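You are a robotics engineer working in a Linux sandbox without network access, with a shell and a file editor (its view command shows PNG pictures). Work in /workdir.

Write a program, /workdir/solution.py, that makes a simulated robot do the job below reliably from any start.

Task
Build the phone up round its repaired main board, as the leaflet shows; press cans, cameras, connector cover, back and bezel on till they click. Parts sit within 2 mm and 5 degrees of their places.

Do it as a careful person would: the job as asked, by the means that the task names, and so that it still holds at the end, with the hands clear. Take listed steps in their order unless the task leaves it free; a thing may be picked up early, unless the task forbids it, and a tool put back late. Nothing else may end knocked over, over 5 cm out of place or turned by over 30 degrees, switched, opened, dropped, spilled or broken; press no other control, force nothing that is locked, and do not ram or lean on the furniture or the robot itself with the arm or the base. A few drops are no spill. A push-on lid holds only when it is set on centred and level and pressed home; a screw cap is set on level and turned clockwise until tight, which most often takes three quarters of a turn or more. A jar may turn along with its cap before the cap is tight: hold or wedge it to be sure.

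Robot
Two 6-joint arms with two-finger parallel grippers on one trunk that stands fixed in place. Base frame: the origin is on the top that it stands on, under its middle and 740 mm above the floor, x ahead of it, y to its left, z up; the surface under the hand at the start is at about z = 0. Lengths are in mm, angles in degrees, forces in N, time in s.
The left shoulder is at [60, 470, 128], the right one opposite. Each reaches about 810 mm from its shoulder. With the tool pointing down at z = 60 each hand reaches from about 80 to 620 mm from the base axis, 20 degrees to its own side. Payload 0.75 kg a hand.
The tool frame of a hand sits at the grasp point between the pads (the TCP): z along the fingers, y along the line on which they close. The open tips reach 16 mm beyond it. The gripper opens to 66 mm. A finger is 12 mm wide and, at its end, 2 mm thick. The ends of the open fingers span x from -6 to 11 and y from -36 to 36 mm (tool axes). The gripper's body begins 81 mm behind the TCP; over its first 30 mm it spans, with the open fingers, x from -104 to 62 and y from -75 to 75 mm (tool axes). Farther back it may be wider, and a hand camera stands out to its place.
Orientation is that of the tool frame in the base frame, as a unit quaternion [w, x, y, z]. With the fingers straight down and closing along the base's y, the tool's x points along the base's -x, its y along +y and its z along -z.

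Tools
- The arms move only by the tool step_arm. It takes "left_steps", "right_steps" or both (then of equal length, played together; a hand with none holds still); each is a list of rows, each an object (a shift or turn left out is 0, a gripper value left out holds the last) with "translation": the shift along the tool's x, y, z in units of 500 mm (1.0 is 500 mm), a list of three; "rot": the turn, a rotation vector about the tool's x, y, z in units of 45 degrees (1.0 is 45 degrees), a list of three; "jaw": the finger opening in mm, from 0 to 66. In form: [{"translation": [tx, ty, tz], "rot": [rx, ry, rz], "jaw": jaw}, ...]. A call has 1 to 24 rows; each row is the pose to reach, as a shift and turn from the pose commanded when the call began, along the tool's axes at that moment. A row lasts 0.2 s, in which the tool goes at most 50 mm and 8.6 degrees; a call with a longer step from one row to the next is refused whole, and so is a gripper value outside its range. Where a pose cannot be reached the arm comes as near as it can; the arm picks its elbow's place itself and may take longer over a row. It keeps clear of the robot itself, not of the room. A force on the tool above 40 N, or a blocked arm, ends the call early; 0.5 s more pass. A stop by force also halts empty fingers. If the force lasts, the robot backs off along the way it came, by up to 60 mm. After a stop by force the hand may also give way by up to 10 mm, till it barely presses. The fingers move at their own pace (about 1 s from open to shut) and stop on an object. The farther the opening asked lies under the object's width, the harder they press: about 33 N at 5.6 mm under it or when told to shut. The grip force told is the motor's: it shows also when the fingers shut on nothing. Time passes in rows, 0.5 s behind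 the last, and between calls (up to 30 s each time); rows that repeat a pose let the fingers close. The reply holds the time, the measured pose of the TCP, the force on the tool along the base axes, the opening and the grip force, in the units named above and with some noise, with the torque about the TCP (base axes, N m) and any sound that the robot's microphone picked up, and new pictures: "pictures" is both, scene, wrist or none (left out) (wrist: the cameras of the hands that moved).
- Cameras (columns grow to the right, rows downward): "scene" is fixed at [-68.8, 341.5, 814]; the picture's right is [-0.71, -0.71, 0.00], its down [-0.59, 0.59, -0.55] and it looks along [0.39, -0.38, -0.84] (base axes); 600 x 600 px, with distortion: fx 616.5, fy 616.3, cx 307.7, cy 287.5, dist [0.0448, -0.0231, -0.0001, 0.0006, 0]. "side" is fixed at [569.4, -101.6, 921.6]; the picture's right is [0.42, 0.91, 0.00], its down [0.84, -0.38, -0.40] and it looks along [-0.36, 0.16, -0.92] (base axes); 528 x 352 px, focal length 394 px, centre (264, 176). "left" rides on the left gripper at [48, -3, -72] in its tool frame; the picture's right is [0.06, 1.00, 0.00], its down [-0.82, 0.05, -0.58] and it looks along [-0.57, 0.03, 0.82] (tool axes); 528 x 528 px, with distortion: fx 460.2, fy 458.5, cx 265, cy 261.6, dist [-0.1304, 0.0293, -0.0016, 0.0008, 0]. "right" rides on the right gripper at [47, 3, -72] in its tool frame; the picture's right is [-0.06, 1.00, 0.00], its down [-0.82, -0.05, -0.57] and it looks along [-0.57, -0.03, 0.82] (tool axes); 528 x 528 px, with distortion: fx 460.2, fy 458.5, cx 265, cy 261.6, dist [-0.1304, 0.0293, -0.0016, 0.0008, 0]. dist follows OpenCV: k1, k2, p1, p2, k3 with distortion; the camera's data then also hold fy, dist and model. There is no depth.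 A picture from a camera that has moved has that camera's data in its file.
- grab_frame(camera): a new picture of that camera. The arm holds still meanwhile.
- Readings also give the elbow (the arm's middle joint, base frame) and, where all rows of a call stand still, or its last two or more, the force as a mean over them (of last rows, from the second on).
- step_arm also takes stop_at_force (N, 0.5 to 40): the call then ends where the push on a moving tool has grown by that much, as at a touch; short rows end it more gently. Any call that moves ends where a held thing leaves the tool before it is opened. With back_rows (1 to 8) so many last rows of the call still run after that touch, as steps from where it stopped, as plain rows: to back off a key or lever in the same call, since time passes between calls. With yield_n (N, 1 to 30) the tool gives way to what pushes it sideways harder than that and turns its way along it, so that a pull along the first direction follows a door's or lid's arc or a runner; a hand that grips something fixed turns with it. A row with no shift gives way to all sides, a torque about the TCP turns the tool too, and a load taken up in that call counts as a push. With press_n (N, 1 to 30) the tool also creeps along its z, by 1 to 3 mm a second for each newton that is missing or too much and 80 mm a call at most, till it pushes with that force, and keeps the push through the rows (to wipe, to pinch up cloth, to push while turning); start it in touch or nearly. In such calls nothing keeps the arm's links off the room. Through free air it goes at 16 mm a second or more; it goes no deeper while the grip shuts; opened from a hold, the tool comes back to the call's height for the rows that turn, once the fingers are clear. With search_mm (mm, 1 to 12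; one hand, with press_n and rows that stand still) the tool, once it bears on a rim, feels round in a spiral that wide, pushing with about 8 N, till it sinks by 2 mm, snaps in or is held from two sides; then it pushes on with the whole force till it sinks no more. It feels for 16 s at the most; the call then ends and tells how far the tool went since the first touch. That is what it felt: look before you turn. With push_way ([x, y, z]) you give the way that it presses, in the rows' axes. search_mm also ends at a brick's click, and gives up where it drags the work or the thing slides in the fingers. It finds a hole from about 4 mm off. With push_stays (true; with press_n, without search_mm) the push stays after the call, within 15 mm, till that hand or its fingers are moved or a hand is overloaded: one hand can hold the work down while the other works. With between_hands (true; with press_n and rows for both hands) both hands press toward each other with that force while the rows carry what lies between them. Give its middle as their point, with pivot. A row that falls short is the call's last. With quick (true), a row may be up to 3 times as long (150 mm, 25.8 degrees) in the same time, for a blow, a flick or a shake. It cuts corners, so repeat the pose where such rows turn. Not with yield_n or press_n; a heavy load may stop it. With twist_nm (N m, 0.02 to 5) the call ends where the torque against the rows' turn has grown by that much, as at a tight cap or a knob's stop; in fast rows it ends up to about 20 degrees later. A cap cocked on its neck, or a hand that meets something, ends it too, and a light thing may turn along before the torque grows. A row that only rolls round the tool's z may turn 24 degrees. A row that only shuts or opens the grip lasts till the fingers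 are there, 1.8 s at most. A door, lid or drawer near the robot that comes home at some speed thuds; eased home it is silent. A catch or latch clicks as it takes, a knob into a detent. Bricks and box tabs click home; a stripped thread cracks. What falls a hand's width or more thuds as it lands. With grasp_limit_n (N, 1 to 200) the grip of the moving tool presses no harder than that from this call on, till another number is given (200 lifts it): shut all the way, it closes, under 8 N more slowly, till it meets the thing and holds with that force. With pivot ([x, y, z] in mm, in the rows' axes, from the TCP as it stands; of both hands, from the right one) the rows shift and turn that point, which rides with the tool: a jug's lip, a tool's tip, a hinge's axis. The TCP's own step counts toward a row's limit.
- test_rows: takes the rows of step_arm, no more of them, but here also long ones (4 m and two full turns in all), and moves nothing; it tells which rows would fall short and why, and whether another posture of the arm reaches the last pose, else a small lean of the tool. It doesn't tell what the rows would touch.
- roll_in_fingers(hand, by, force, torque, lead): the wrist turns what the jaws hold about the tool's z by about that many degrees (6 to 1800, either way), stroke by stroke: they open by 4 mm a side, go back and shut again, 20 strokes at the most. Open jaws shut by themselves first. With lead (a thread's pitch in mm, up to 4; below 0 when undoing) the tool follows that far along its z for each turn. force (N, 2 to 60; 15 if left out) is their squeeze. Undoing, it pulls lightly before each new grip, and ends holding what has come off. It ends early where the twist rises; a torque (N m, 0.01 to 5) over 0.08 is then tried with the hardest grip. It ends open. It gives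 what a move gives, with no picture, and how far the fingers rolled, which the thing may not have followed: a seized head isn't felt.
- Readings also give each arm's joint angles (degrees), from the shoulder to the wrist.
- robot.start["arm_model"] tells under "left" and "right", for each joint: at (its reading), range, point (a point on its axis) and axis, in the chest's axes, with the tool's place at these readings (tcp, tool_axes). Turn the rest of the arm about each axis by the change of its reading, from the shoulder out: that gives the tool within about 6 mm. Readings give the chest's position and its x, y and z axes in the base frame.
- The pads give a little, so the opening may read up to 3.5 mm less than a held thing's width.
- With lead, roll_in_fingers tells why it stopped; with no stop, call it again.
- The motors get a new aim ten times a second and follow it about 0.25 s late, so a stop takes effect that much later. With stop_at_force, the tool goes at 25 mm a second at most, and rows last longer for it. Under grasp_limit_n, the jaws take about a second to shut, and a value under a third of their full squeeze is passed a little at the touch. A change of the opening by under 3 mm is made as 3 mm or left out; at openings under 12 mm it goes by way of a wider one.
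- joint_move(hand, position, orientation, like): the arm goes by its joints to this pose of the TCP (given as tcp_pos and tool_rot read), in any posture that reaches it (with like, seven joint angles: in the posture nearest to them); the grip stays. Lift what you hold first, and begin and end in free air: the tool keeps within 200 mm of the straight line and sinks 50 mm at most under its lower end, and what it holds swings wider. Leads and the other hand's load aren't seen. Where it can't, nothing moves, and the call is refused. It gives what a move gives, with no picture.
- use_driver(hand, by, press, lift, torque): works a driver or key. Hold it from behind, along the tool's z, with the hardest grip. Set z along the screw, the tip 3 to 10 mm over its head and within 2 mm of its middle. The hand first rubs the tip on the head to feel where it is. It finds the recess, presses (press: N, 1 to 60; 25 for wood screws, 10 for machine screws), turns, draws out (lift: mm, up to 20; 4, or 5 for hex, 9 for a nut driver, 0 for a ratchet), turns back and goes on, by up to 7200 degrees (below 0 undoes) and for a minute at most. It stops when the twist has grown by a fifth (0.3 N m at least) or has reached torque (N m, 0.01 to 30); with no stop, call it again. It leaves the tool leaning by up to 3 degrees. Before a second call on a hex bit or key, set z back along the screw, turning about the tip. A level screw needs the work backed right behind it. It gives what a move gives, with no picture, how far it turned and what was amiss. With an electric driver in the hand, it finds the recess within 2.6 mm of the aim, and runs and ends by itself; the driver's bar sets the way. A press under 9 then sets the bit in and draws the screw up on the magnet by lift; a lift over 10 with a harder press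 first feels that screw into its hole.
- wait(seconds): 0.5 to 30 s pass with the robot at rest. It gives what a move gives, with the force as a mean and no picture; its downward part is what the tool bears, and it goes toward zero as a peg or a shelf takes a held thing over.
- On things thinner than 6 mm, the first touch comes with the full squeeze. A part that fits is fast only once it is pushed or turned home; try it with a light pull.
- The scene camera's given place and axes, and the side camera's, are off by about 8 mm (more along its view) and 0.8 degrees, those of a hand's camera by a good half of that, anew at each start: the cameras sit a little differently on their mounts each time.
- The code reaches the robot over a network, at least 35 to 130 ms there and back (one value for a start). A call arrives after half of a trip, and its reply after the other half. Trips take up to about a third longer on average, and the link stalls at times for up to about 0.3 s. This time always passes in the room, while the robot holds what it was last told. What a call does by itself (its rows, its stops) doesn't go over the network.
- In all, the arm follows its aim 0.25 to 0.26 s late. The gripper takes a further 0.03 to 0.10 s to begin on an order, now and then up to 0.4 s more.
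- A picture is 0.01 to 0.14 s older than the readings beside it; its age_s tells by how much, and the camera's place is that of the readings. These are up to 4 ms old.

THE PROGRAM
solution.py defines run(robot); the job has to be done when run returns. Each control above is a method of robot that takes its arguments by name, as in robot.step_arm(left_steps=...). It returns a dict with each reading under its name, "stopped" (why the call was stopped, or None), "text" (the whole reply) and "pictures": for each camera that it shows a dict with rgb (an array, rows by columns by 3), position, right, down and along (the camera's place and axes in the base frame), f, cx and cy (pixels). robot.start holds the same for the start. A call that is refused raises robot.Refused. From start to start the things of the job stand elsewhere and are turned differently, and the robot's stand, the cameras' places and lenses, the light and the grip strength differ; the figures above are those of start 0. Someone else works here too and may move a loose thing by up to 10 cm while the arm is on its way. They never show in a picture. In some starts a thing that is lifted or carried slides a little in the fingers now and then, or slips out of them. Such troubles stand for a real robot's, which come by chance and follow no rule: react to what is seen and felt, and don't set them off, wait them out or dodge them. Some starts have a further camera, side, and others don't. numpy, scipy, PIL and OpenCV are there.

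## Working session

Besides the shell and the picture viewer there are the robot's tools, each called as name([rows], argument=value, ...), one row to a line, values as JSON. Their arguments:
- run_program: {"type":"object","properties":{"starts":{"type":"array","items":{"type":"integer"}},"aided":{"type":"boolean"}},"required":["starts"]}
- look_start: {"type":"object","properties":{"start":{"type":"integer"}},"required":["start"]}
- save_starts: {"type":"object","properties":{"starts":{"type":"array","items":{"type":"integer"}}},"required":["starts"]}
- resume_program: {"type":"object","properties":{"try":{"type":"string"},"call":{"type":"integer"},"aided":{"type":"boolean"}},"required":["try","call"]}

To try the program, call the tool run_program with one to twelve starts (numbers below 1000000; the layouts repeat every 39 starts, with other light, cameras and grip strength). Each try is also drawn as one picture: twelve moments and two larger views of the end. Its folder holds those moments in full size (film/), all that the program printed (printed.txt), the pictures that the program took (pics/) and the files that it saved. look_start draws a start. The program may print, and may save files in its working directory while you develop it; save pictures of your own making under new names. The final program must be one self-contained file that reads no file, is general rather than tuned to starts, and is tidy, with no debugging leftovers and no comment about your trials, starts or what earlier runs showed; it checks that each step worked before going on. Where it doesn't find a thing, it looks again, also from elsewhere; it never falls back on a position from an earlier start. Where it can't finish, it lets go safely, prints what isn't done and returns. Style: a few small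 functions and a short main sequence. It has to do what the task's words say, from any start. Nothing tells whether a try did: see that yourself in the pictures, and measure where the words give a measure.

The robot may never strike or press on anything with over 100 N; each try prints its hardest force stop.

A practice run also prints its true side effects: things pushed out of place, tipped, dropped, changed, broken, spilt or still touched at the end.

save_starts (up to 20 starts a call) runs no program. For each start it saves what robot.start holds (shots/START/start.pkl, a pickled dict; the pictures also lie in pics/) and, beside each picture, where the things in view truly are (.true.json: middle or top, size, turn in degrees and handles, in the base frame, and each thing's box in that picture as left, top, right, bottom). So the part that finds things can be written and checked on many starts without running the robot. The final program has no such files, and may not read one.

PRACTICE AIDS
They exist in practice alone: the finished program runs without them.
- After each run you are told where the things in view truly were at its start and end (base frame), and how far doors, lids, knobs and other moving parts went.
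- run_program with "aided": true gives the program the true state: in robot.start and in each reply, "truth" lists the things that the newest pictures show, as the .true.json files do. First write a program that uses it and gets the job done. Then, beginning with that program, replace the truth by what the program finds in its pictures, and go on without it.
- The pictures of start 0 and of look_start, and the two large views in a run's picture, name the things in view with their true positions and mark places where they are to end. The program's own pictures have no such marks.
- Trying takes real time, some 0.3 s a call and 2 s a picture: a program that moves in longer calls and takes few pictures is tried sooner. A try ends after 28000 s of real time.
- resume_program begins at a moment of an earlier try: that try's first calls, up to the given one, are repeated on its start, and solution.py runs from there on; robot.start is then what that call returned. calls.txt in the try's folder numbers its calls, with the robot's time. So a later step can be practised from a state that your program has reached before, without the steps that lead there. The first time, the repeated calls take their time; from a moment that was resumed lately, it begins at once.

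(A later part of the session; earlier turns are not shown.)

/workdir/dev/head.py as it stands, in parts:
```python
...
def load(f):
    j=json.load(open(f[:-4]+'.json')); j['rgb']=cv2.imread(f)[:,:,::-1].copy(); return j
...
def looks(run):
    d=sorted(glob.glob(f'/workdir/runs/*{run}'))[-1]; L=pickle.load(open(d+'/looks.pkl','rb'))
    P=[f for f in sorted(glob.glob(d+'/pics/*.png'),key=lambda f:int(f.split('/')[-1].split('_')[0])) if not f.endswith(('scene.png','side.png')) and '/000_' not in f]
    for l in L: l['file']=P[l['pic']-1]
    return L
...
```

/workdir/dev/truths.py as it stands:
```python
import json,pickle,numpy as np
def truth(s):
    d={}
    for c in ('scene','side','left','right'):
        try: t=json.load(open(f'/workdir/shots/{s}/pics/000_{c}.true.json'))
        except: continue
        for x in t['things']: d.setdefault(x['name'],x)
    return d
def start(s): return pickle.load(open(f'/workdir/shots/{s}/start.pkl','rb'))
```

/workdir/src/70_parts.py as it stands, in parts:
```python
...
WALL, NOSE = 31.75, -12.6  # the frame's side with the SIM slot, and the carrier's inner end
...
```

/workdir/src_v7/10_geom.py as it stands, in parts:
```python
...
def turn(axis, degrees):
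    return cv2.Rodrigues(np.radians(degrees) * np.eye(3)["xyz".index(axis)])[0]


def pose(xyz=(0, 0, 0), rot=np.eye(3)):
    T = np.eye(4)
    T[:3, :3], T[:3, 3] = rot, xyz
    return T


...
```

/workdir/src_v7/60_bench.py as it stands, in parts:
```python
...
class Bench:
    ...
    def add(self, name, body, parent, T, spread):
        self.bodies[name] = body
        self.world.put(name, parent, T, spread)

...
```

run_program(starts=[83,84,86,75,54,79,92,78])

```text
start 83: the program ran to its end; ended at 293 s after 204 calls; force stops 0; side effects: none; picture: runs/055_start83/film.png
truly, at the start (base frame, mm): repaired main board middle [215.0, 150.0, 16.0], turned -91.0 degrees; phone earpiece middle [334.0, 66.0, 15.0], turned -91.0 degrees; coin motor middle [214.0, 70.0, 15.0], turned -91.0 degrees; loudspeaker box middle [390.0, 153.0, 16.0], turned -91.0 degrees; small charging board middle [390.0, 83.0, 15.0], turned -91.0 degrees; flat phone battery middle [167.0, -189.0, 15.0], turned -81.0 degrees; charging coil plate middle [246.0, -177.0, 13.0], turned -81.0 degrees; sim card carrier middle [328.0, -151.0, 15.0], turned -81.0 degrees; large shield can middle [280.0, 159.0, 14.0], turned -91.0 degrees; small shield can middle [280.0, 114.0, 14.0], turned -91.0 degrees; connector cover middle [279.0, 66.0, 14.0], turned -91.0 degrees; large camera middle [335.0, 159.0, 15.0], turned -91.0 degrees; small camera middle [335.0, 114.0, 15.0], turned -91.0 degrees; teal phone back middle [232.0, -275.0, 14.0], turned -81.0 degrees; camera bezel middle [345.0, -222.0, 14.0], turned -81.0 degrees; open phone frame middle [308.0, -50.0, 27.0], turned -90.0 degrees
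truly, at the end (base frame, mm): repaired main board middle [215.0, 150.0, 16.0], turned -91.0 degrees; phone earpiece middle [334.0, 66.0, 15.0], turned -91.0 degrees; coin motor middle [214.0, 70.0, 15.0], turned -91.0 degrees; loudspeaker box middle [390.0, 153.0, 16.0], turned -91.0 degrees; small charging board middle [390.0, 83.0, 15.0], turned -91.0 degrees; flat phone battery middle [301.0, -50.0, 27.0], turned -90.0 degrees; charging coil plate middle [301.0, -50.0, 30.0], turned -91.0 degrees; sim card carrier middle [265.0, -70.0, 27.0], turned -91.0 degrees; large shield can middle [280.0, 159.0, 14.0], turned -91.0 degrees; small shield can middle [280.0, 114.0, 14.0], turned -91.0 degrees; connector cover middle [279.0, 66.0, 14.0], turned -91.0 degrees; large camera middle [335.0, 159.0, 15.0], turned -91.0 degrees; small camera middle [335.0, 114.0, 15.0], turned -91.0 degrees; teal phone back middle [232.0, -275.0, 14.0], turned -81.0 degrees; camera bezel middle [345.0, -222.0, 14.0], turned -81.0 degrees; black spacer middle [293.0, -527.0, 10.0], turned -90.0 degrees
battery [-0.11 -0.08 -0.31  0.32  0.36  0.09]
coil plate [ 0.4  -0.06 -0.14  0.12 -0.09  0.3 ]
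sim 17.2 share 0.81 n 0; == push_in t=245 SIM carrier right
sim 17.0 share 0.89 n 0;   v049 jig              n 359 share 0.64 [-0.08  0.1   0.16  0.04 -0.01 -0.01] sd [0.19 0.18 0.21 0.08] 0.1s g1
sim 8.9 share 0.68 n 0;   v053 jig              n 234 share 0.62 [ 0.14  0.05  0.07  0.02 -0.03 -0.02] sd [0.14 0.15 0.14 0.06] 0.1s g2
The phone is built up.

start 84: the program ran to its end; ended at 336 s after 229 calls; force stops 0; side effects: none; picture: runs/055_start84/film.png
truly, at the start (base frame, mm): repaired main board middle [180.0, 167.0, 16.0], turned -82.0 degrees; phone earpiece middle [310.0, 101.0, 15.0], turned -82.0 degrees; coin motor middle [190.0, 88.0, 15.0], turned -82.0 degrees; loudspeaker box middle [352.0, 195.0, 16.0], turned -82.0 degrees; small charging board middle [362.0, 126.0, 15.0], turned -82.0 degrees; flat phone battery middle [158.0, -258.0, 15.0], turned -72.0 degrees; charging coil plate middle [234.0, -234.0, 13.0], turned -72.0 degrees; sim card carrier middle [312.0, -197.0, 15.0], turned -72.0 degrees; large shield can middle [243.0, 185.0, 14.0], turned -82.0 degrees; small shield can middle [249.0, 141.0, 14.0], turned -82.0 degrees; connector cover middle [255.0, 93.0, 14.0], turned -82.0 degrees; large camera middle [297.0, 193.0, 15.0], turned -82.0 degrees; small camera middle [303.0, 148.0, 15.0], turned -82.0 degrees; teal phone back middle [235.0, -334.0, 14.0], turned -72.0 degrees; camera bezel middle [338.0, -264.0, 14.0], turned -72.0 degrees; open phone frame middle [308.0, -50.0, 27.0], turned -90.0 degrees
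truly, at the end (base frame, mm): repaired main board middle [180.0, 167.0, 16.0], turned -82.0 degrees; phone earpiece middle [310.0, 101.0, 15.0], turned -82.0 degrees; coin motor middle [190.0, 88.0, 15.0], turned -82.0 degrees; loudspeaker box middle [352.0, 195.0, 16.0], turned -82.0 degrees; small charging board middle [362.0, 126.0, 15.0], turned -82.0 degrees; flat phone battery middle [301.0, -50.0, 27.0], turned -90.0 degrees; charging coil plate middle [302.0, -50.0, 30.0], turned -90.0 degrees; sim card carrier middle [266.0, -69.0, 27.0], turned -90.0 degrees; large shield can middle [243.0, 185.0, 14.0], turned -82.0 degrees; small shield can middle [249.0, 141.0, 14.0], turned -82.0 degrees; connector cover middle [255.0, 93.0, 14.0], turned -82.0 degrees; large camera middle [297.0, 193.0, 15.0], turned -82.0 degrees; small camera middle [303.0, 148.0, 15.0], turned -82.0 degrees; teal phone back middle [235.0, -334.0, 14.0], turned -72.0 degrees; camera bezel middle [338.0, -264.0, 14.0], turned -72.0 degrees; wide parts board middle [250.0, -282.0, 7.0], turned -72.0 degrees
battery [ 0.01 -0.   -0.13 -0.08  0.31  0.37]
coil plate [ 0.1   0.15  0.11  0.07  0.01 -0.82]
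sim 16.8 share 0.78 n 0; == push_in t=279 SIM carrier right
sim 17.1 share 0.87 n 0;   v048 jig              n 277 share 0.86 [-0.    0.01 -0.14 -0.06 -0.02  0.01] sd [0.19 0.22 0.21 0.08] 0.1s g0
sim 10.0 share 0.68 n 0;   v052 jig              n 152 share 0.82 [-0.16  0.08  0.07  0.02  0.01  0.02] sd [0.14 0.16 0.14 0.06] 0.1s g0
The phone is built up.

start 86: the program ran to its end; ended at 283 s after 195 calls; force stops 0; side effects: none; picture: runs/055_start86/film.png
truly, at the start (base frame, mm): repaired main board middle [187.0, 149.0, 16.0], turned -68.0 degrees; phone earpiece middle [330.0, 116.0, 15.0], turned -68.0 degrees; coin motor middle [217.0, 75.0, 15.0], turned -68.0 degrees; loudspeaker box middle [348.0, 218.0, 16.0], turned -68.0 degrees; small charging board middle [374.0, 153.0, 15.0], turned -68.0 degrees; flat phone battery middle [194.0, -181.0, 15.0], turned -118.0 degrees; charging coil plate middle [264.0, -219.0, 13.0], turned -118.0 degrees; sim card carrier middle [345.0, -248.0, 15.0], turned -118.0 degrees; large shield can middle [244.0, 182.0, 14.0], turned -68.0 degrees; small shield can middle [261.0, 141.0, 14.0], turned -68.0 degrees; connector cover middle [278.0, 96.0, 14.0], turned -68.0 degrees; large camera middle [295.0, 203.0, 15.0], turned -68.0 degrees; small camera middle [312.0, 161.0, 15.0], turned -68.0 degrees; teal phone back middle [193.0, -288.0, 14.0], turned -118.0 degrees; camera bezel middle [316.0, -314.0, 14.0], turned -118.0 degrees; open phone frame middle [308.0, -50.0, 27.0], turned -90.0 degrees
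truly, at the end (base frame, mm): repaired main board middle [187.0, 149.0, 16.0], turned -68.0 degrees; phone earpiece middle [330.0, 116.0, 15.0], turned -68.0 degrees; coin motor middle [217.0, 75.0, 15.0], turned -68.0 degrees; loudspeaker box middle [348.0, 218.0, 16.0], turned -68.0 degrees; small charging board middle [374.0, 153.0, 15.0], turned -68.0 degrees; flat phone battery middle [301.0, -50.0, 27.0], turned -90.0 degrees; charging coil plate middle [301.0, -50.0, 30.0], turned -91.0 degrees; sim card carrier middle [266.0, -69.0, 27.0], turned -90.0 degrees; large shield can middle [244.0, 182.0, 14.0], turned -68.0 degrees; small shield can middle [261.0, 141.0, 14.0], turned -68.0 degrees; connector cover middle [278.0, 96.0, 14.0], turned -68.0 degrees; large camera middle [295.0, 203.0, 15.0], turned -68.0 degrees; small camera middle [312.0, 161.0, 15.0], turned -68.0 degrees; teal phone back middle [193.0, -288.0, 14.0], turned -118.0 degrees; camera bezel middle [316.0, -314.0, 14.0], turned -118.0 degrees; wide parts board middle [241.0, -263.0, 7.0], turned -118.0 degrees
battery [-0.24 -0.18 -0.37 -0.12  0.64  0.09]
coil plate [ 0.18 -0.12  0.05 -0.05  0.17 -0.77]
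sim 16.8 share 0.82 n 0; == push_in t=236 SIM carrier right
sim 17.6 share 0.84 n 0;   v048 jig              n 311 share 0.68 [ 0.12  0.07  0.03  0.05 -0.02  0.03] sd [0.19 0.18 0.2  0.08] 0.1s g2
sim 10.2 share 0.69 n 0;   v052 jig              n 245 share 0.62 [ 0.03  0.04  0.05  0.02 -0.01  0.03] sd [0.13 0.15 0.14 0.06] 0.1s g2
The phone is built up.

start 75: the program ran to its end; ended at 316 s after 209 calls; force stops 0; side effects: none; picture: runs/055_start75/film.png
truly, at the start (base frame, mm): repaired main board middle [268.0, 154.0, 16.0], turned -95.0 degrees; phone earpiece middle [380.0, 60.0, 15.0], turned -95.0 degrees; coin motor middle [261.0, 74.0, 15.0], turned -95.0 degrees; loudspeaker box middle [443.0, 143.0, 16.0], turned -95.0 degrees; small charging board middle [437.0, 73.0, 15.0], turned -95.0 degrees; flat phone battery middle [282.0, -199.0, 15.0], turned -110.0 degrees; charging coil plate middle [357.0, -226.0, 13.0], turned -110.0 degrees; sim card carrier middle [441.0, -244.0, 15.0], turned -110.0 degrees; large shield can middle [334.0, 158.0, 14.0], turned -95.0 degrees; small shield can middle [330.0, 113.0, 14.0], turned -95.0 degrees; connector cover middle [325.0, 65.0, 14.0], turned -95.0 degrees; large camera middle [389.0, 153.0, 15.0], turned -95.0 degrees; small camera middle [385.0, 108.0, 15.0], turned -95.0 degrees; teal phone back middle [296.0, -306.0, 14.0], turned -110.0 degrees; camera bezel middle [421.0, -313.0, 14.0], turned -110.0 degrees; open phone frame middle [358.0, -50.0, 27.0], turned -90.0 degrees
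truly, at the end (base frame, mm): repaired main board middle [268.0, 154.0, 16.0], turned -95.0 degrees; phone earpiece middle [380.0, 60.0, 15.0], turned -95.0 degrees; coin motor middle [261.0, 74.0, 15.0], turned -95.0 degrees; loudspeaker box middle [443.0, 143.0, 16.0], turned -95.0 degrees; small charging board middle [437.0, 73.0, 15.0], turned -95.0 degrees; flat phone battery middle [351.0, -50.0, 27.0], turned -91.0 degrees; charging coil plate middle [352.0, -50.0, 30.0], turned -90.0 degrees; sim card carrier middle [315.0, -69.0, 27.0], turned -91.0 degrees; large shield can middle [334.0, 158.0, 14.0], turned -95.0 degrees; small shield can middle [330.0, 113.0, 14.0], turned -95.0 degrees; connector cover middle [325.0, 65.0, 14.0], turned -95.0 degrees; large camera middle [389.0, 153.0, 15.0], turned -95.0 degrees; small camera middle [385.0, 108.0, 15.0], turned -95.0 degrees; teal phone back middle [296.0, -306.0, 14.0], turned -110.0 degrees; camera bezel middle [421.0, -313.0, 14.0], turned -110.0 degrees; wide parts board middle [340.0, -273.0, 7.0], turned -110.0 degrees
battery [-0.09 -0.01 -0.15  0.21  0.53 -0.37]
coil plate [ 0.24  0.28 -0.04  0.11  0.15  0.94]
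sim 17.0 share 0.88 n 0; == push_in t=266 SIM carrier right
sim 17.4 share 0.88 n 0;   v048 jig              n 332 share 0.70 [-0.19  0.07 -0.02  0.02 -0.02  0.02] sd [0.19 0.18 0.21 0.08] 0.1s g0
sim 11.7 share 0.82 n 0;   v052 jig              n 282 share 0.63 [ 0.06  0.02 -0.01  0.   -0.01  0.  ] sd [0.13 0.15 0.14 0.06] 0.1s g1
The phone is built up.

start 54: the program ran to its end; ended at 282 s after 198 calls; force stops 0; side effects: none; picture: runs/055_start54/film.png
truly, at the start (base frame, mm): repaired main board middle [196.0, 154.0, 16.0], turned -70.0 degrees; phone earpiece middle [337.0, 118.0, 15.0], turned -70.0 degrees; coin motor middle [224.0, 79.0, 15.0], turned -70.0 degrees; loudspeaker box middle [358.0, 220.0, 16.0], turned -70.0 degrees; small charging board middle [383.0, 154.0, 15.0], turned -70.0 degrees; flat phone battery middle [230.0, -158.0, 15.0], turned -96.0 degrees; charging coil plate middle [309.0, -167.0, 13.0], turned -96.0 degrees; sim card carrier middle [395.0, -165.0, 15.0], turned -96.0 degrees; large shield can middle [254.0, 186.0, 14.0], turned -70.0 degrees; small shield can middle [269.0, 144.0, 14.0], turned -70.0 degrees; connector cover middle [286.0, 99.0, 14.0], turned -70.0 degrees; large camera middle [305.0, 205.0, 15.0], turned -70.0 degrees; small camera middle [321.0, 163.0, 15.0], turned -70.0 degrees; teal phone back middle [269.0, -258.0, 14.0], turned -96.0 degrees; camera bezel middle [392.0, -237.0, 14.0], turned -96.0 degrees; open phone frame middle [308.0, -50.0, 27.0], turned -90.0 degrees
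truly, at the end (base frame, mm): repaired main board middle [196.0, 154.0, 16.0], turned -70.0 degrees; phone earpiece middle [337.0, 118.0, 15.0], turned -70.0 degrees; coin motor middle [224.0, 79.0, 15.0], turned -70.0 degrees; loudspeaker box middle [358.0, 220.0, 16.0], turned -70.0 degrees; small charging board middle [383.0, 154.0, 15.0], turned -70.0 degrees; flat phone battery middle [302.0, -50.0, 27.0], turned -90.0 degrees; charging coil plate middle [302.0, -50.0, 30.0], turned -90.0 degrees; sim card carrier middle [266.0, -69.0, 27.0], turned -90.0 degrees; large shield can middle [254.0, 186.0, 14.0], turned -70.0 degrees; small shield can middle [269.0, 144.0, 14.0], turned -70.0 degrees; connector cover middle [286.0, 99.0, 14.0], turned -70.0 degrees; large camera middle [305.0, 205.0, 15.0], turned -70.0 degrees; small camera middle [321.0, 163.0, 15.0], turned -70.0 degrees; teal phone back middle [269.0, -258.0, 14.0], turned -96.0 degrees; camera bezel middle [392.0, -237.0, 14.0], turned -96.0 degrees; black spacer middle [293.0, -527.0, 10.0], turned -90.0 degrees
battery [-0.1   0.01 -0.14  0.11  0.34 -0.02]
coil plate [ 0.17 -0.11 -0.01  0.14  0.03  1.15]
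sim 16.8 share 0.81 n 0; == push_in t=238 SIM carrier right
sim 16.5 share 0.85 n 0;   v048 jig              n 261 share 0.86 [ 0.05  0.06 -0.11 -0.01 -0.02 -0.04] sd [0.19 0.23 0.2  0.08] 0.1s g0
sim 11.6 share 0.80 n 0;   v052 jig              n 163 share 0.86 [ 0.02 -0.04  0.    0.   -0.02  0.  ] sd [0.13 0.15 0.14 0.06] 0.1s g0
The phone is built up.

start 79: the program ran to its end; ended at 404 s after 290 calls; force stops 0; side effects: none; picture: runs/055_start79/film.png
truly, at the start (base frame, mm): repaired main board middle [245.0, 223.0, 16.0], turned -103.0 degrees; phone earpiece middle [344.0, 116.0, 15.0], turned -103.0 degrees; loudspeaker box middle [416.0, 190.0, 16.0], turned -103.0 degrees; small charging board middle [401.0, 121.0, 15.0], turned -103.0 degrees; flat phone battery middle [242.0, -165.0, 15.0], turned -102.0 degrees; charging coil plate middle [320.0, -182.0, 13.0], turned -102.0 degrees; sim card carrier middle [406.0, -188.0, 15.0], turned -102.0 degrees; large shield can middle [310.0, 218.0, 14.0], turned -103.0 degrees; small shield can middle [300.0, 174.0, 14.0], turned -103.0 degrees; connector cover middle [290.0, 128.0, 14.0], turned -103.0 degrees; large camera middle [364.0, 206.0, 15.0], turned -103.0 degrees; small camera middle [354.0, 163.0, 15.0], turned -103.0 degrees; teal phone back middle [271.0, -269.0, 14.0], turned -102.0 degrees; camera bezel middle [396.0, -259.0, 14.0], turned -102.0 degrees; open phone frame middle [308.0, 0.0, 27.0], turned -90.0 degrees; wide parts board middle [310.0, -231.0, 7.0], turned -102.0 degrees
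truly, at the end (base frame, mm): repaired main board middle [245.0, 223.0, 16.0], turned -103.0 degrees; phone earpiece middle [344.0, 116.0, 15.0], turned -103.0 degrees; coin motor middle [227.0, 145.0, 15.0], turned -103.0 degrees; loudspeaker box middle [416.0, 190.0, 16.0], turned -103.0 degrees; small charging board middle [401.0, 121.0, 15.0], turned -103.0 degrees; flat phone battery middle [301.0, 0.0, 27.0], turned -90.0 degrees; charging coil plate middle [302.0, 0.0, 30.0], turned -91.0 degrees; sim card carrier middle [265.0, -19.0, 27.0], turned -90.0 degrees; large shield can middle [310.0, 218.0, 14.0], turned -103.0 degrees; teal phone back middle [271.0, -269.0, 14.0], turned -102.0 degrees; camera bezel middle [396.0, -259.0, 14.0], turned -102.0 degrees; black spacer middle [293.0, -477.0, 10.0], turned -90.0 degrees; small heat pad middle [225.0, -503.0, 10.0], turned -90.0 degrees; thumb nut middle [341.0, -477.0, 12.0], turned -90.0 degrees; wide parts board middle [310.0, -231.0, 7.0], turned -102.0 degrees; black spacer middle [293.0, -522.0, 10.0], turned -90.0 degrees
battery [-0.03 -0.33 -0.77 -0.23  0.39  0.02]
coil plate [ 0.16  0.   -0.18  0.03  0.17  0.94]
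sim 17.4 share 0.82 n 0; == push_in t=304 SIM carrier right
sim 17.7 share 0.88 n 0;   v048 jig              n 325 share 0.80 [ 0.    0.02 -0.08  0.01 -0.02  0.02] sd [0.19 0.2  0.21 0.08] 0.1s g0
sim 11.5 share 0.43 n 0; SIM carrier: the SIM carrier is not where it should be
confirm SIM carrier True [272. -26.  25.] -> [271.  -25.1  25.1] tilt 1 t=362
sim 10.7 share 0.87 n 0;   v060 jig              n 294 share 0.85 [-0.08  0.12 -0.02  0.    0.    0.01] sd [0.18 0.19 0.18 0.08] 0.1s g0
The phone is built up.

start 92: the program ran to its end; ended at 303 s after 206 calls; force stops 0; side effects: none; picture: runs/055_start92/film.png
truly, at the start (base frame, mm): repaired main board middle [287.0, 202.0, 16.0], turned -91.0 degrees; phone earpiece middle [405.0, 116.0, 15.0], turned -91.0 degrees; coin motor middle [285.0, 122.0, 15.0], turned -91.0 degrees; loudspeaker box middle [462.0, 202.0, 16.0], turned -91.0 degrees; small charging board middle [460.0, 132.0, 15.0], turned -91.0 degrees; flat phone battery middle [230.0, -252.0, 15.0], turned -63.0 degrees; charging coil plate middle [302.0, -216.0, 13.0], turned -63.0 degrees; sim card carrier middle [372.0, -167.0, 15.0], turned -63.0 degrees; large shield can middle [352.0, 210.0, 14.0], turned -91.0 degrees; small shield can middle [351.0, 165.0, 14.0], turned -91.0 degrees; connector cover middle [350.0, 117.0, 14.0], turned -91.0 degrees; large camera middle [407.0, 209.0, 15.0], turned -91.0 degrees; small camera middle [406.0, 164.0, 15.0], turned -91.0 degrees; teal phone back middle [317.0, -314.0, 14.0], turned -63.0 degrees; camera bezel middle [409.0, -230.0, 14.0], turned -63.0 degrees; open phone frame middle [358.0, -50.0, 27.0], turned -90.0 degrees
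truly, at the end (base frame, mm): repaired main board middle [287.0, 202.0, 16.0], turned -91.0 degrees; phone earpiece middle [405.0, 116.0, 15.0], turned -91.0 degrees; coin motor middle [285.0, 122.0, 15.0], turned -91.0 degrees; loudspeaker box middle [462.0, 202.0, 16.0], turned -91.0 degrees; small charging board middle [460.0, 132.0, 15.0], turned -91.0 degrees; flat phone battery middle [351.0, -50.0, 27.0], turned -91.0 degrees; charging coil plate middle [352.0, -50.0, 30.0], turned -91.0 degrees; sim card carrier middle [316.0, -69.0, 27.0], turned -91.0 degrees; large shield can middle [352.0, 210.0, 14.0], turned -91.0 degrees; small shield can middle [351.0, 165.0, 14.0], turned -91.0 degrees; connector cover middle [350.0, 117.0, 14.0], turned -91.0 degrees; large camera middle [407.0, 209.0, 15.0], turned -91.0 degrees; small camera middle [406.0, 164.0, 15.0], turned -91.0 degrees; teal phone back middle [317.0, -314.0, 14.0], turned -63.0 degrees; camera bezel middle [409.0, -230.0, 14.0], turned -63.0 degrees; wide parts board middle [324.0, -261.0, 7.0], turned -63.0 degrees
battery [-0.08  0.03 -0.06  0.02  0.54 -0.18]
coil plate [ 0.26  0.13  0.05  0.13  0.1  -0.69]
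sim 17.3 share 0.91 n 0; == push_in t=256 SIM carrier right
sim 18.2 share 0.86 n 0;   v048 jig              n 323 share 0.76 [ 0.06  0.03 -0.01  0.    0.01  0.03] sd [0.19 0.23 0.21 0.08] 0.1s g0
sim 9.8 share 0.66 n 0;   v052 jig              n 224 share 0.68 [ 0.03 -0.01 -0.   -0.    0.01 -0.02] sd [0.13 0.16 0.14 0.06] 0.1s g0
The phone is built up.

start 78: the program ran to its end; ended at 344 s after 257 calls; force stops 0; side effects: none; picture: runs/055_start78/film.png
truly, at the start (base frame, mm): repaired main board middle [275.0, 220.0, 16.0], turned -103.0 degrees; phone earpiece middle [374.0, 113.0, 15.0], turned -103.0 degrees; coin motor middle [258.0, 142.0, 15.0], turned -103.0 degrees; loudspeaker box middle [447.0, 187.0, 16.0], turned -103.0 degrees; small charging board middle [432.0, 119.0, 15.0], turned -103.0 degrees; flat phone battery middle [218.0, -147.0, 15.0], turned -110.0 degrees; charging coil plate middle [293.0, -174.0, 13.0], turned -110.0 degrees; sim card carrier middle [377.0, -191.0, 15.0], turned -110.0 degrees; large shield can middle [341.0, 216.0, 14.0], turned -103.0 degrees; small shield can middle [331.0, 172.0, 14.0], turned -103.0 degrees; connector cover middle [321.0, 125.0, 14.0], turned -103.0 degrees; large camera middle [395.0, 204.0, 15.0], turned -103.0 degrees; small camera middle [385.0, 160.0, 15.0], turned -103.0 degrees; teal phone back middle [233.0, -253.0, 14.0], turned -110.0 degrees; camera bezel middle [358.0, -261.0, 14.0], turned -110.0 degrees; open phone frame middle [358.0, 0.0, 27.0], turned -90.0 degrees
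truly, at the end (base frame, mm): repaired main board middle [275.0, 220.0, 16.0], turned -103.0 degrees; phone earpiece middle [374.0, 113.0, 15.0], turned -103.0 degrees; coin motor middle [258.0, 142.0, 15.0], turned -103.0 degrees; loudspeaker box middle [447.0, 187.0, 16.0], turned -103.0 degrees; small charging board middle [432.0, 119.0, 15.0], turned -103.0 degrees; flat phone battery middle [352.0, 0.0, 27.0], turned -90.0 degrees; charging coil plate middle [352.0, 0.0, 30.0], turned -90.0 degrees; sim card carrier middle [316.0, -19.0, 27.0], turned -90.0 degrees; large shield can middle [341.0, 216.0, 14.0], turned -103.0 degrees; small shield can middle [331.0, 172.0, 14.0], turned -103.0 degrees; connector cover middle [321.0, 125.0, 14.0], turned -103.0 degrees; large camera middle [395.0, 204.0, 15.0], turned -103.0 degrees; small camera middle [385.0, 160.0, 15.0], turned -103.0 degrees; teal phone back middle [233.0, -253.0, 14.0], turned -110.0 degrees; camera bezel middle [358.0, -261.0, 14.0], turned -110.0 degrees; small heat pad middle [275.0, -503.0, 10.0], turned -90.0 degrees
battery [ 0.07  0.   -0.15  0.1   0.18  0.2 ]
coil plate [-0.15  0.23 -0.11  0.07 -0.01 -0.63]
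sim 17.2 share 0.92 n 0; == push_in t=293 SIM carrier right
sim 17.5 share 0.86 n 0;   v048 jig              n 337 share 0.80 [ 0.2   0.04 -0.12  0.02  0.02 -0.01] sd [0.19 0.19 0.21 0.08] 0.1s g0
sim 10.6 share 0.84 n 0;   v052 jig              n 256 share 0.80 [-0.06  0.16  0.09  0.01  0.02 -0.01] sd [0.13 0.14 0.14 0.06] 0.1s g0
The phone is built up.
```

```bash
cd /workdir/dev && cat > st7.py <<'E'
from head import *
import pickle
line = pose((WALL, -42.2, 25.7), turn("y", 8))
for f in sorted(sum([glob.glob(f'/workdir/runs/{r}_*/looks.pkl') for r in sys.argv[1:]],[])):
    L=pickle.load(open(f,'rb')); out=[]; seen=set()
    for k in L[::-1]:
        if k.get('side')!='right' or k['no'] in seen or k['name'] not in ('SIM carrier','frame'): continue
        F=inv(k['scene']['frame']); m=(inv(line)@F@k['tips'])[:3,3]
        if abs(m[2])<8 and abs(m[1])<2 and 20<k['opening']<62 and -20<m[0]<0:
            seen.add(k['no']); s=(F@k['pose'])[0,3]-19.3 if k['name']=='SIM carrier' else np.nan
            out.append('finger %.1f (mid %.1f) sim %.1f/%.2f'%(m[0]+k['opening']/2,m[0],s,k['share']))
    print(f[14:26],' | '.join(out[::-1]))
E
python3 st7.py 055 054
```

```text
054_start79/ finger 8.1 (mid -12.9) sim 7.7/0.84 | finger 0.7 (mid -12.8) sim nan/0.69
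054_start80/ finger 7.8 (mid -13.3) sim 7.5/0.79 | finger 0.3 (mid -13.4) sim nan/0.67
054_start81/ finger 8.1 (mid -11.9) sim 7.8/0.84 | finger 0.5 (mid -12.1) sim nan/0.65
054_start82/ finger 5.8 (mid -14.0) sim 5.6/0.74 | finger 0.9 (mid -13.2) sim nan/0.63
054_start83/ finger 6.4 (mid -12.7) sim 6.8/0.45
054_start84/ 
054_start85/ finger 6.6 (mid -12.8) sim 6.3/0.85 | finger 0.4 (mid -12.6) sim nan/0.64
054_start86/ finger 6.5 (mid -13.0) sim 6.9/0.32 | finger 2.9 (mid -15.1) sim nan/0.65 | finger -0.3 (mid -16.0) sim nan/0.66
054_start87/ finger 7.9 (mid -12.2) sim 7.6/0.72 | finger 0.2 (mid -12.4) sim nan/0.68
054_start89/ finger 7.7 (mid -13.7) sim 7.4/0.86 | finger -0.1 (mid -14.0) sim nan/0.64
054_start91/ finger 7.8 (mid -11.7) sim 7.4/0.84 | finger 0.6 (mid -11.8) sim nan/0.66
054_start92/ finger 7.2 (mid -12.6) sim 7.1/0.83 | finger -0.1 (mid -12.6) sim nan/0.69
055_start54/ finger 11.9 (mid -12.3) sim 11.6/0.80 | finger 5.6 (mid -12.5) sim nan/0.72 | finger 0.0 (mid -12.1) sim nan/0.73
055_start75/ finger 12.2 (mid -13.3) sim 11.7/0.82 | finger 6.3 (mid -13.2) sim nan/0.72 | finger 0.3 (mid -13.3) sim nan/0.74
055_start78/ finger 11.9 (mid -12.1) sim 10.6/0.84 | finger 5.9 (mid -12.1) sim nan/0.71 | finger 0.2 (mid -11.8) sim nan/0.71
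055_start79/ finger 11.8 (mid -12.3) sim 10.8/0.43 | finger 6.9 (mid -15.6) sim nan/0.73 | finger 0.8 (mid -15.9) sim nan/0.72
055_start83/ finger 12.5 (mid -11.6) sim 8.8/0.68 | finger 6.4 (mid -11.7) sim nan/0.77 | finger 1.2 (mid -10.9) sim nan/0.76
055_start84/ finger 12.5 (mid -13.0) sim 9.9/0.68 | finger 5.3 (mid -14.2) sim nan/0.68 | finger 0.8 (mid -14.2) sim nan/0.71
055_start86/ finger 10.6 (mid -13.5) sim 10.2/0.69 | finger 6.5 (mid -13.2) sim nan/0.75 | finger 0.7 (mid -13.0) sim nan/0.75
055_start92/ finger 11.7 (mid -12.7) sim 9.8/0.66 | finger 6.1 (mid -12.9) sim nan/0.73 | finger 0.4 (mid -12.7) sim nan/0.76
```

```bash
cd /workdir && ls && cp -r src src_v8 && wc -l src/* && cat src/70_parts.py
```

```text
__pycache__
dev
mk.sh
pics
runs
shots
solution.py
src
src_v1
src_v2
src_v3
src_v4
src_v5
src_v6
src_v6pre
src_v7
src_v7pre
start0
   21 src/00_head.py
  116 src/10_geom.py
  263 src/30_vision.py
   76 src/35_models.py
   48 src/40_kin.py
  233 src/50_arm.py
  179 src/60_bench.py
  101 src/65_find.py
  365 src/70_parts.py
  122 src/80_main.py
 1524 total


# ---------------------------------------------------------------- choosing a grip


@dataclass
class Part:
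    name: str
    host: str
    seat: tuple  # where its underside belongs on the host
    across: bool = False  # the fingers close along its x, else along its y
    clicks: bool = False
    slides: bool = False  # it goes in from the side
    leeway: float = 1.4  # its shift from the seat and the height of a corner above it, added up
    askew: float = 3.5  # how far it may be turned there
    hold: tuple = (0, 0)
    depth: float = 4  # how far below its top the fingers reach
    squeeze: float = 10
    sure: float = SURE  # more, if something else on the bench looks much like it

    @property
    def side(self):
        return "left" if self.name in RESTS["left"][1] else "right"

    @property
    def body(self):
        return BODIES[self.name]

    @property
    def yaw(self):
        """How the hand is usually turned on it."""
        return 90 if self.across else 90 + 90 * SIGN[self.side]

    @property
    def home(self):
        return self.host, pose(self.seat)

    @property
    def rest(self):
        return self.side + " mat", flat(*RESTS[self.side][1][self.name][:2], REST_TOP)


@dataclass
class Clip(Part):
    """A part that is pressed on, which also centres it."""
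    clicks: bool = True
    leeway: float = 3.5


PARTS = [
    Part("main board", "frame", (0, 41.3, 25.1)),
    Clip("large can", "main board", (1, 5, 1.5)),
    Clip("small can", "main board", (20, -4, 1.5)),
    Clip("large camera", "main board", (-19, 8.9, 1.6)),
    Clip("small camera", "main board", (-19, -8.1, 1.6)),
    Clip("connector cover", "main board", (1, -13.5, 1.5), across=True),
    Part("coin motor", "frame", (-17, -42.1, 25.1), across=True, depth=3.2),
    Part("earpiece", "frame", (0, 66.8, 25.1), across=True, hold=(0, -1)),
    Part("charging board", "frame", (12.1, -61, 25.1)),
    Part("loudspeaker", "frame", (-17.4, -61, 25.1)),
    Part("battery", "frame", (0, -6.4, 25.1), depth=6, squeeze=25),
    Part("coil plate", "frame", (0, -6.4, 28.9), depth=7.5, askew=5),
    Part("SIM carrier", "frame", (19.3, -42.2, 25.1), slides=True, hold=(14.3, 0), depth=5, sure=.7),
    Clip("back", "frame", (0, 0, 31.2), across=True, depth=7.5, askew=.8, sure=.68),
    Clip("bezel", "back", (-19, 41.8, 1), across=True)]
FINGER_SKIN = np.array([(x, y, -h) for h in (0, .7, 1.5, 3, 5, 8, 13, 20, 30)
                        for x in np.linspace(-5.3 - .37 * h, 5.2 + .2 * h, 12)
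                        for y in np.linspace(.1 * h - .2, 1.9 + .445 * h, 4)])
PALM = np.array([(x, y, -98) for x in (-107, 60) for y in (-75, 75)])


def above(T, height):
    return flat(z=height) @ T


def grip_on(body, hold, depth, yaw, lean):
    """The tips' pose on a body, with the middle of what they touch at the hold."""
    rot = facing(yaw, -lean)
    downhill = rot[:, 0] * (-1 if rot[2, 0] > 0 else 1)
    touch = min(10, depth / (1e-6 - downhill[2]))
    return pose((*(hold - downhill[:2] * (5 - touch / 2)), body.tops[1] - depth - 5 * downhill[2]), rot)


def width_in(body, grip):
    """How wide the body is where the fingers close on it."""
    points = carry(inv(grip), body.points)
    return np.ptp(points[np.abs(points[:, 0]) < 6.5, 1])


def headroom(bench, arm, part, tips, openings):
    """How far this pose of the tips must be raised for the hand to clear all but the part."""
    skin = np.vstack([PALM, *(finger for opening in openings for finger in arm.both(FINGER_SKIN, opening))])
    return bench.sunk(carry(tips, skin), part.name).max()


def reaches(arm, elbow, *goals):
    """Whether the tips can go to these poses and rise from them, with the elbow bent by so much and the wrist free."""
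    postures = (arm.angles(above(T, height)) for T in goals for height in (0, 30))
    return all(q is not None and q[2] > elbow and abs(q[5]) < HIGHEST[5] - 8 for q in postures)


def try_grip(bench, arm, part, goal, hold, yaw, least):
    """The most upright grip of this kind that takes the part to a goal, and the depth it lacks for want of room."""
    here, there = bench.world.at(part.name), bench.world.at(goal[0]) @ goal[1]
    for lean in range(least, 45, 4):
        grip = grip_on(part.body, hold, part.depth, yaw, lean)
        width = width_in(part.body, grip)
        if width < WIDE - 4 and reaches(arm, 50 - lean / 2, here @ grip, there @ grip):
            lack = max(headroom(bench, arm, part, here @ grip, (width, width + 3, min(width + 6, WIDE))), 0)
            return above(grip, lack), lack
    return None, np.inf


def choose_grip(bench, part):
    """An arm, a grip and where to take the part: its seat if that can be done, else its rest."""
    grip, lack = try_grip(bench, bench.arms[part.side], part, part.home, part.hold, part.yaw, 20 * part.slides)
    if lack < .3:
        return bench.arms[part.side], grip, part.home
    choices, goals = [], [part.rest] if part.slides else [part.home, part.rest]
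    for arm, goal, turned, aside in product(bench.arms.values(), goals, (0, 180, 90, 270), (0, -.4, .4, -.75, .75)):
        hold = aside * (part.body.half - 1) * turn("z", part.yaw + turned)[:2, 0]
        grip, lack = try_grip(bench, arm, part, goal, hold, part.yaw + turned, 0)
        depth, kind = part.depth - lack, (part.name, turned % 180, *hold.round())
        if depth > .5:
            fall = headroom(bench, arm, part, bench.world.at(goal[0]) @ goal[1] @ grip, [width_in(part.body, grip) + 2])
            cost = max(fall - depth, -3) / 3 + (180 - tilt_of(grip)) / 40 + 2 * (goal[0] != part.host) + turned / 900
            merit = min(depth, 3) - 2 * aside ** 2 - cost - bench.tried.count(kind) / 2
            choices.append((merit, (kind, arm, grip, goal)))
    if not choices:
        raise Trouble(f"the {part.name} cannot be gripped where it lies")
    kind, *choice = best_of(choices)
    bench.tried.append(kind)
    return choice


# ---------------------------------------------------------------- picking, placing and pressing

CRUISE = 44
WALL, NOSE = 31.75, -12.6  # the frame's side with the SIM slot, and the carrier's inner end
# The way of the SIM carrier into its slot: how far out from its seat, and how far above it.
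SLOT_WAY = (28, 1), (26.5, .8), (25.3, .7), (23.8, .6), (22.2, .2), (20.4, .1), (18.4, .1), (16.4, .1)


def travel(arm, goal):
    """Up, across and down to a pose; the hand turns the way that its wrist allows."""
    up, over = (above(T, max(CRUISE - T[2, 3], 0)) for T in (arm.world.at(arm.tips), goal))
    halfway = pose((up + over)[:3, 3] / 2, arm.reached((arm.q + arm.must_reach(over)) / 2)[:3, :3])
    arm.go(up, halfway, over, goal, pace=20)


def rise(arm, height):
    arm.go(above(arm.world.at(arm.tips), height), pace=8)


def pick(bench, part, grip):
    world, arm, name = bench.world, bench.arm, part.name
    width = width_in(part.body, grip)

    def goal(height=0):
        return world.at(name) @ above(grip, height)
    arm.jaw = spread = width + (10 if headroom(bench, arm, part, goal(), (width + 8, width + 10)) < 0 else 6)
    travel(arm, goal(30))
    bench.check(name, (1.5, 1.5, 0, 0, 0, 2.5))
    arm.go(goal(11))
    bench.check(name, (.4, .4, 0, 0, 0, 1))
    arm.settle(goal(part.depth + 1), .7, 1, 1)
    for _ in range(3):
        arm.settle(goal(), .6, .4, 1)
        bench.check(name, (.3, .3, 0, 0, 0, .7))
        arm.settle(goal(), .4, .25, 1)
        if pinch(bench, part, grip):
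            arm.held = arm.opening
            return world.move(name, arm.tips, (.1, .1, .1, .5, .5, .3))
        arm.grip(spread)
    raise Trouble(f"the {name} was not gripped")


def pinch(bench, part, grip):
    """Shut the fingers on a part, which centres it between them. Tells whether they hold it as meant."""
    world, arm, name = bench.world, bench.arm, part.name
    before, closing = world.at(arm.tips, name), np.abs(grip[:2, 1])
    arm.grip(0, 6, grasp_limit_n=part.squeeze)
    jolt, miss = (gap(T, world.at(arm.tips, name))[:3] for T in (before, grip))
    good = abs(miss[2]) < 1.2 and norm(miss[:2]) < 1.5 and abs(arm.opening - width_in(part.body, grip)) < 2.2
    world.loosen(name, (*(closing + .15 + np.abs(jolt[:2])), .05, .3, .3, 1.5))
    if good:
        world.correct(name, arm.tips, Fit(inv(grip), 1, None, np.diag([*100 * closing, 0, 0, 0, 4]), np.zeros(6)))
    bench.look(*bench.under(name))
    return good


def place(bench, part, host, seat):
    """Let the part go just above its seat, as low as the fingers have room for."""
    world, arm, name = bench.world, bench.arm, part.name
    ground, openings = bench.under(host), arm.opening + np.array([.3, 3.3])

    def goal(height):
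        seated = world.at(host) @ seat @ world.at(arm.tips, name)
        return above(seated, max(headroom(bench, arm, part, seated, openings) + .5, 1.2) + height)
    travel(arm, goal(16))
    for below in ground[1:]:
        world.loosen(below, STIRRED)
    if not bench.look(*ground, name).keys() & ground and host == part.host:
        raise Trouble(f"the {host} is not where it should be")
    arm.go(goal(7))
    for height, across, within in (1, .6, 1), (0, .25, .4), (0, .25, .4):
        bench.look(*ground, name)
        arm.settle(goal(height), across, within)
    let_go(bench, part, host, seat)


def let_go(bench, part, host, seat):
    arm = bench.arm
    arm.grip(arm.opening + 3.3)
    bench.world.put(part.name, host, seat, np.zeros(6))
    rise(arm, 25)
    arm.grip(WIDE)
    bench.check(part.name, (1, 1, .7, 1.5, 1.5, 2.5))


def square(bench, part):
    """Turn a plate on its seat without lifting it, as the fingers catch only the top of its edges there."""
    arm = bench.use(bench.arms[part.side])
    grip, _ = try_grip(bench, arm, part, part.home, part.hold, part.yaw, 0)
    if grip is None:
        raise Trouble(f"the {part.name} is out of reach")
    pick(bench, part, grip)
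    for _ in range(2):
        arm.roll(-offset(bench.world, part)[5])
    let_go(bench, part, *part.home)


def poke(arm, point, yaw):
    """The pose of the tips on this point: flat on it, unless the arm would be at full stretch."""
    out = point[:2] - arm.shoulder
    heading = np.degrees(np.arctan2(out[1], out[0]))
    if yaw is not None:
        heading += (yaw - heading + 90) % 180 - 90
    for lean in range(0, 41, 2):
        rot = facing(heading, -lean)
        touch = pose(point - min(1 + .75 * lean, 4) * rot[:, 0], rot)
        if reaches(arm, 42 - 10 * (lean > 2), touch):
            break
    return touch


@contextmanager
def tips_on(bench, part, spread, jaw=0, yaw=None):
    """Bring the tips down on the part's middle; afterwards rise, and note a click or see where the part lies."""
    world, name = bench.world, part.name
    arm = bench.use(bench.nearest(world.at(name)[:3, 3]))

    def touch(height):
        return above(poke(arm, carry(world.at(name), (0, 0, part.body.tops.max())), yaw), height)
    arm.jaw, heard = WIDE, arm.clicks
    travel(arm, touch(22))
    bench.check(name, STIRRED)
    arm.go(touch(12))
    bench.look(*bench.under(name))
    arm.grip(jaw, 6)
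    arm.settle(touch(3), .7, 1, 2)
    arm.settle(touch(.7), .4, .4, 2)
    try:
        yield arm
        arm.push(arm.q, np.zeros(3))
        arm.go(touch(25), pace=8)
    finally:
        if arm.clicks > heard and part.clicks:
            bench.fast.add(name)
            world.put(name, *part.home, STIRRED)
    arm.grip(WIDE)
    if name not in bench.fast:
        bench.check(name, spread)


def press(bench, part):
    """Push on the part, harder and harder, till it clicks."""
    with tips_on(bench, part, (.7, .7, .5, 1.5, 1.5, 1.5)) as arm:
        q, heard = arm.q, arm.clicks
        for force in range(4, 33, 4):
            arm.push(q, np.array([0, 0, -force]))
            if arm.clicks > heard or norm(arm.reply[arm.side + "_force"]) > 33:
                break


def spin(bench, part):
    """Turn a part that lies askew on its seat, with a fingertip on each of its ends."""
    world, name = bench.world, part.name
    jaw = 2 * part.body.half[0 if part.across else 1] - 8
    with tips_on(bench, part, (1, 1, .7, 1.5, 1.5, 5), jaw, yaw_of(world.at(part.host)) + part.yaw) as arm:
        yaw = offset(world, part)[5]
        back = -np.clip(yaw, -8, 8)
        arm.push(arm.q, np.array([0, 0, -7]))
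        arm.roll(back)
        world.put(name, part.host, flat(*part.seat, yaw + .7 * back), np.zeros(6))


def drag(bench, part):
    """Slide a plate that lies too low to be gripped to its seat, and downhill; the seat stops it."""
    world, name = bench.world, part.name
    with tips_on(bench, part, (2.5, 2.5, 1, 2, 2, 2.5)) as arm:
        way = gap(world.at(name), world.at(part.host) @ pose(part.seat))[:2] + 50 * world.at(name)[:2, 2]
        arm.rub(way + 2 * unit(way))
        world.put(name, part.host, flat(*part.seat, offset(world, part)[5]), np.zeros(6))


def slide_in(bench, part):
    """Feed the SIM carrier into its slot, till it stays there by itself."""
    world, arm, name = bench.world, bench.arm, part.name
    dipped = twist(np.array([0, 0, 0, -1.2, -5, 0]))  # only its inner end may touch, or it would tip the frame

    def goal(out, up):
        return (world.at("frame") @ flat(out, 0, up) @ pose(part.seat) @ flat(NOSE) @ dipped @ flat(-NOSE)
                @ world.at(arm.tips, name))
    travel(arm, goal(35, 20))
    world.loosen("frame", STIRRED)
    bench.look("jig", "frame", name)
    arm.go(goal(31, 4))
    bench.look("jig", "frame", name)
    try:
        for out, up in SLOT_WAY:
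            arm.settle(goal(out, up), .4, .3, .8 if out > 26 else 9, carry(world.at(name, arm.tips), (NOSE, 0, 0)))
            world.loosen(name, (.05, .05, .1, .1, .5, .1))
            world.loosen("frame", np.multiply((.1, .1, .05, .05, .05, .1), out < 25))
            if len(bench.look("jig", "frame", name).keys() - {"jig"}) < 2 or offset(world, part)[0] > out + 2.5:
                raise Trouble("it does not go into its slot")
    except Trouble:
        if offset(world, part)[0] > 19:  # farther in, it can be let go and pushed on
            arm.go(shifted(world.at(arm.tips), np.r_[14 * world.at("frame")[:3, 0], 0, 0, 0]), pace=4)
            raise
    arm.grip(arm.opening + 7.5)
    world.move(name, "frame", np.zeros(6))
    arm.go(shifted(world.at(arm.tips), np.r_[12 * world.at("frame")[:3, 0], 0, 0, 0]))
    bench.check(name, (1, .3, 1.5, 1.5, 7, 1))


def push_in(bench, part):
    """Push the SIM carrier home by shutting the fingers astride the frame's side; they move truer than the arm."""
    world, arm, name = bench.world, bench.use(bench.arms[part.side]), part.name
    line = pose((WALL, part.seat[1], 25.7), turn("y", 8))  # the outer tip's way: it rises, as the carrier's end must
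    start = offset(world, part)[0]

    def astride(height):
        return above(world.at("frame") @ line @ pose((max(start, 14) + 3 - WIDE / 2, 0, 0), facing(90)), height)

    def middle():
        return (inv(line) @ world.at(arm.tips, "frame"))[0, 3]

    def check():
        bench.check("frame" if hidden(world, part) else name, (.6, .3, .4, .5, 1.5, .7))
    arm.jaw = WIDE
    travel(arm, astride(20))
    check()
    arm.go(astride(8))
    for height in 4, 0, 0:
        bench.look("jig", "frame")
        arm.settle(astride(height), .4, .3, 1)
    for out in (out for out in (11.5, 6, .3) if out < max(start, 1)):
        arm.grip(2 * (out - middle()), 5)
        world.put(name, "frame", flat(out) @ pose(part.seat), STIRRED)
        check()
    if middle() + arm.opening / 2 < 1.3:
        bench.fast.add(name)
    arm.grip(WIDE)
    rise(arm, 20)
```

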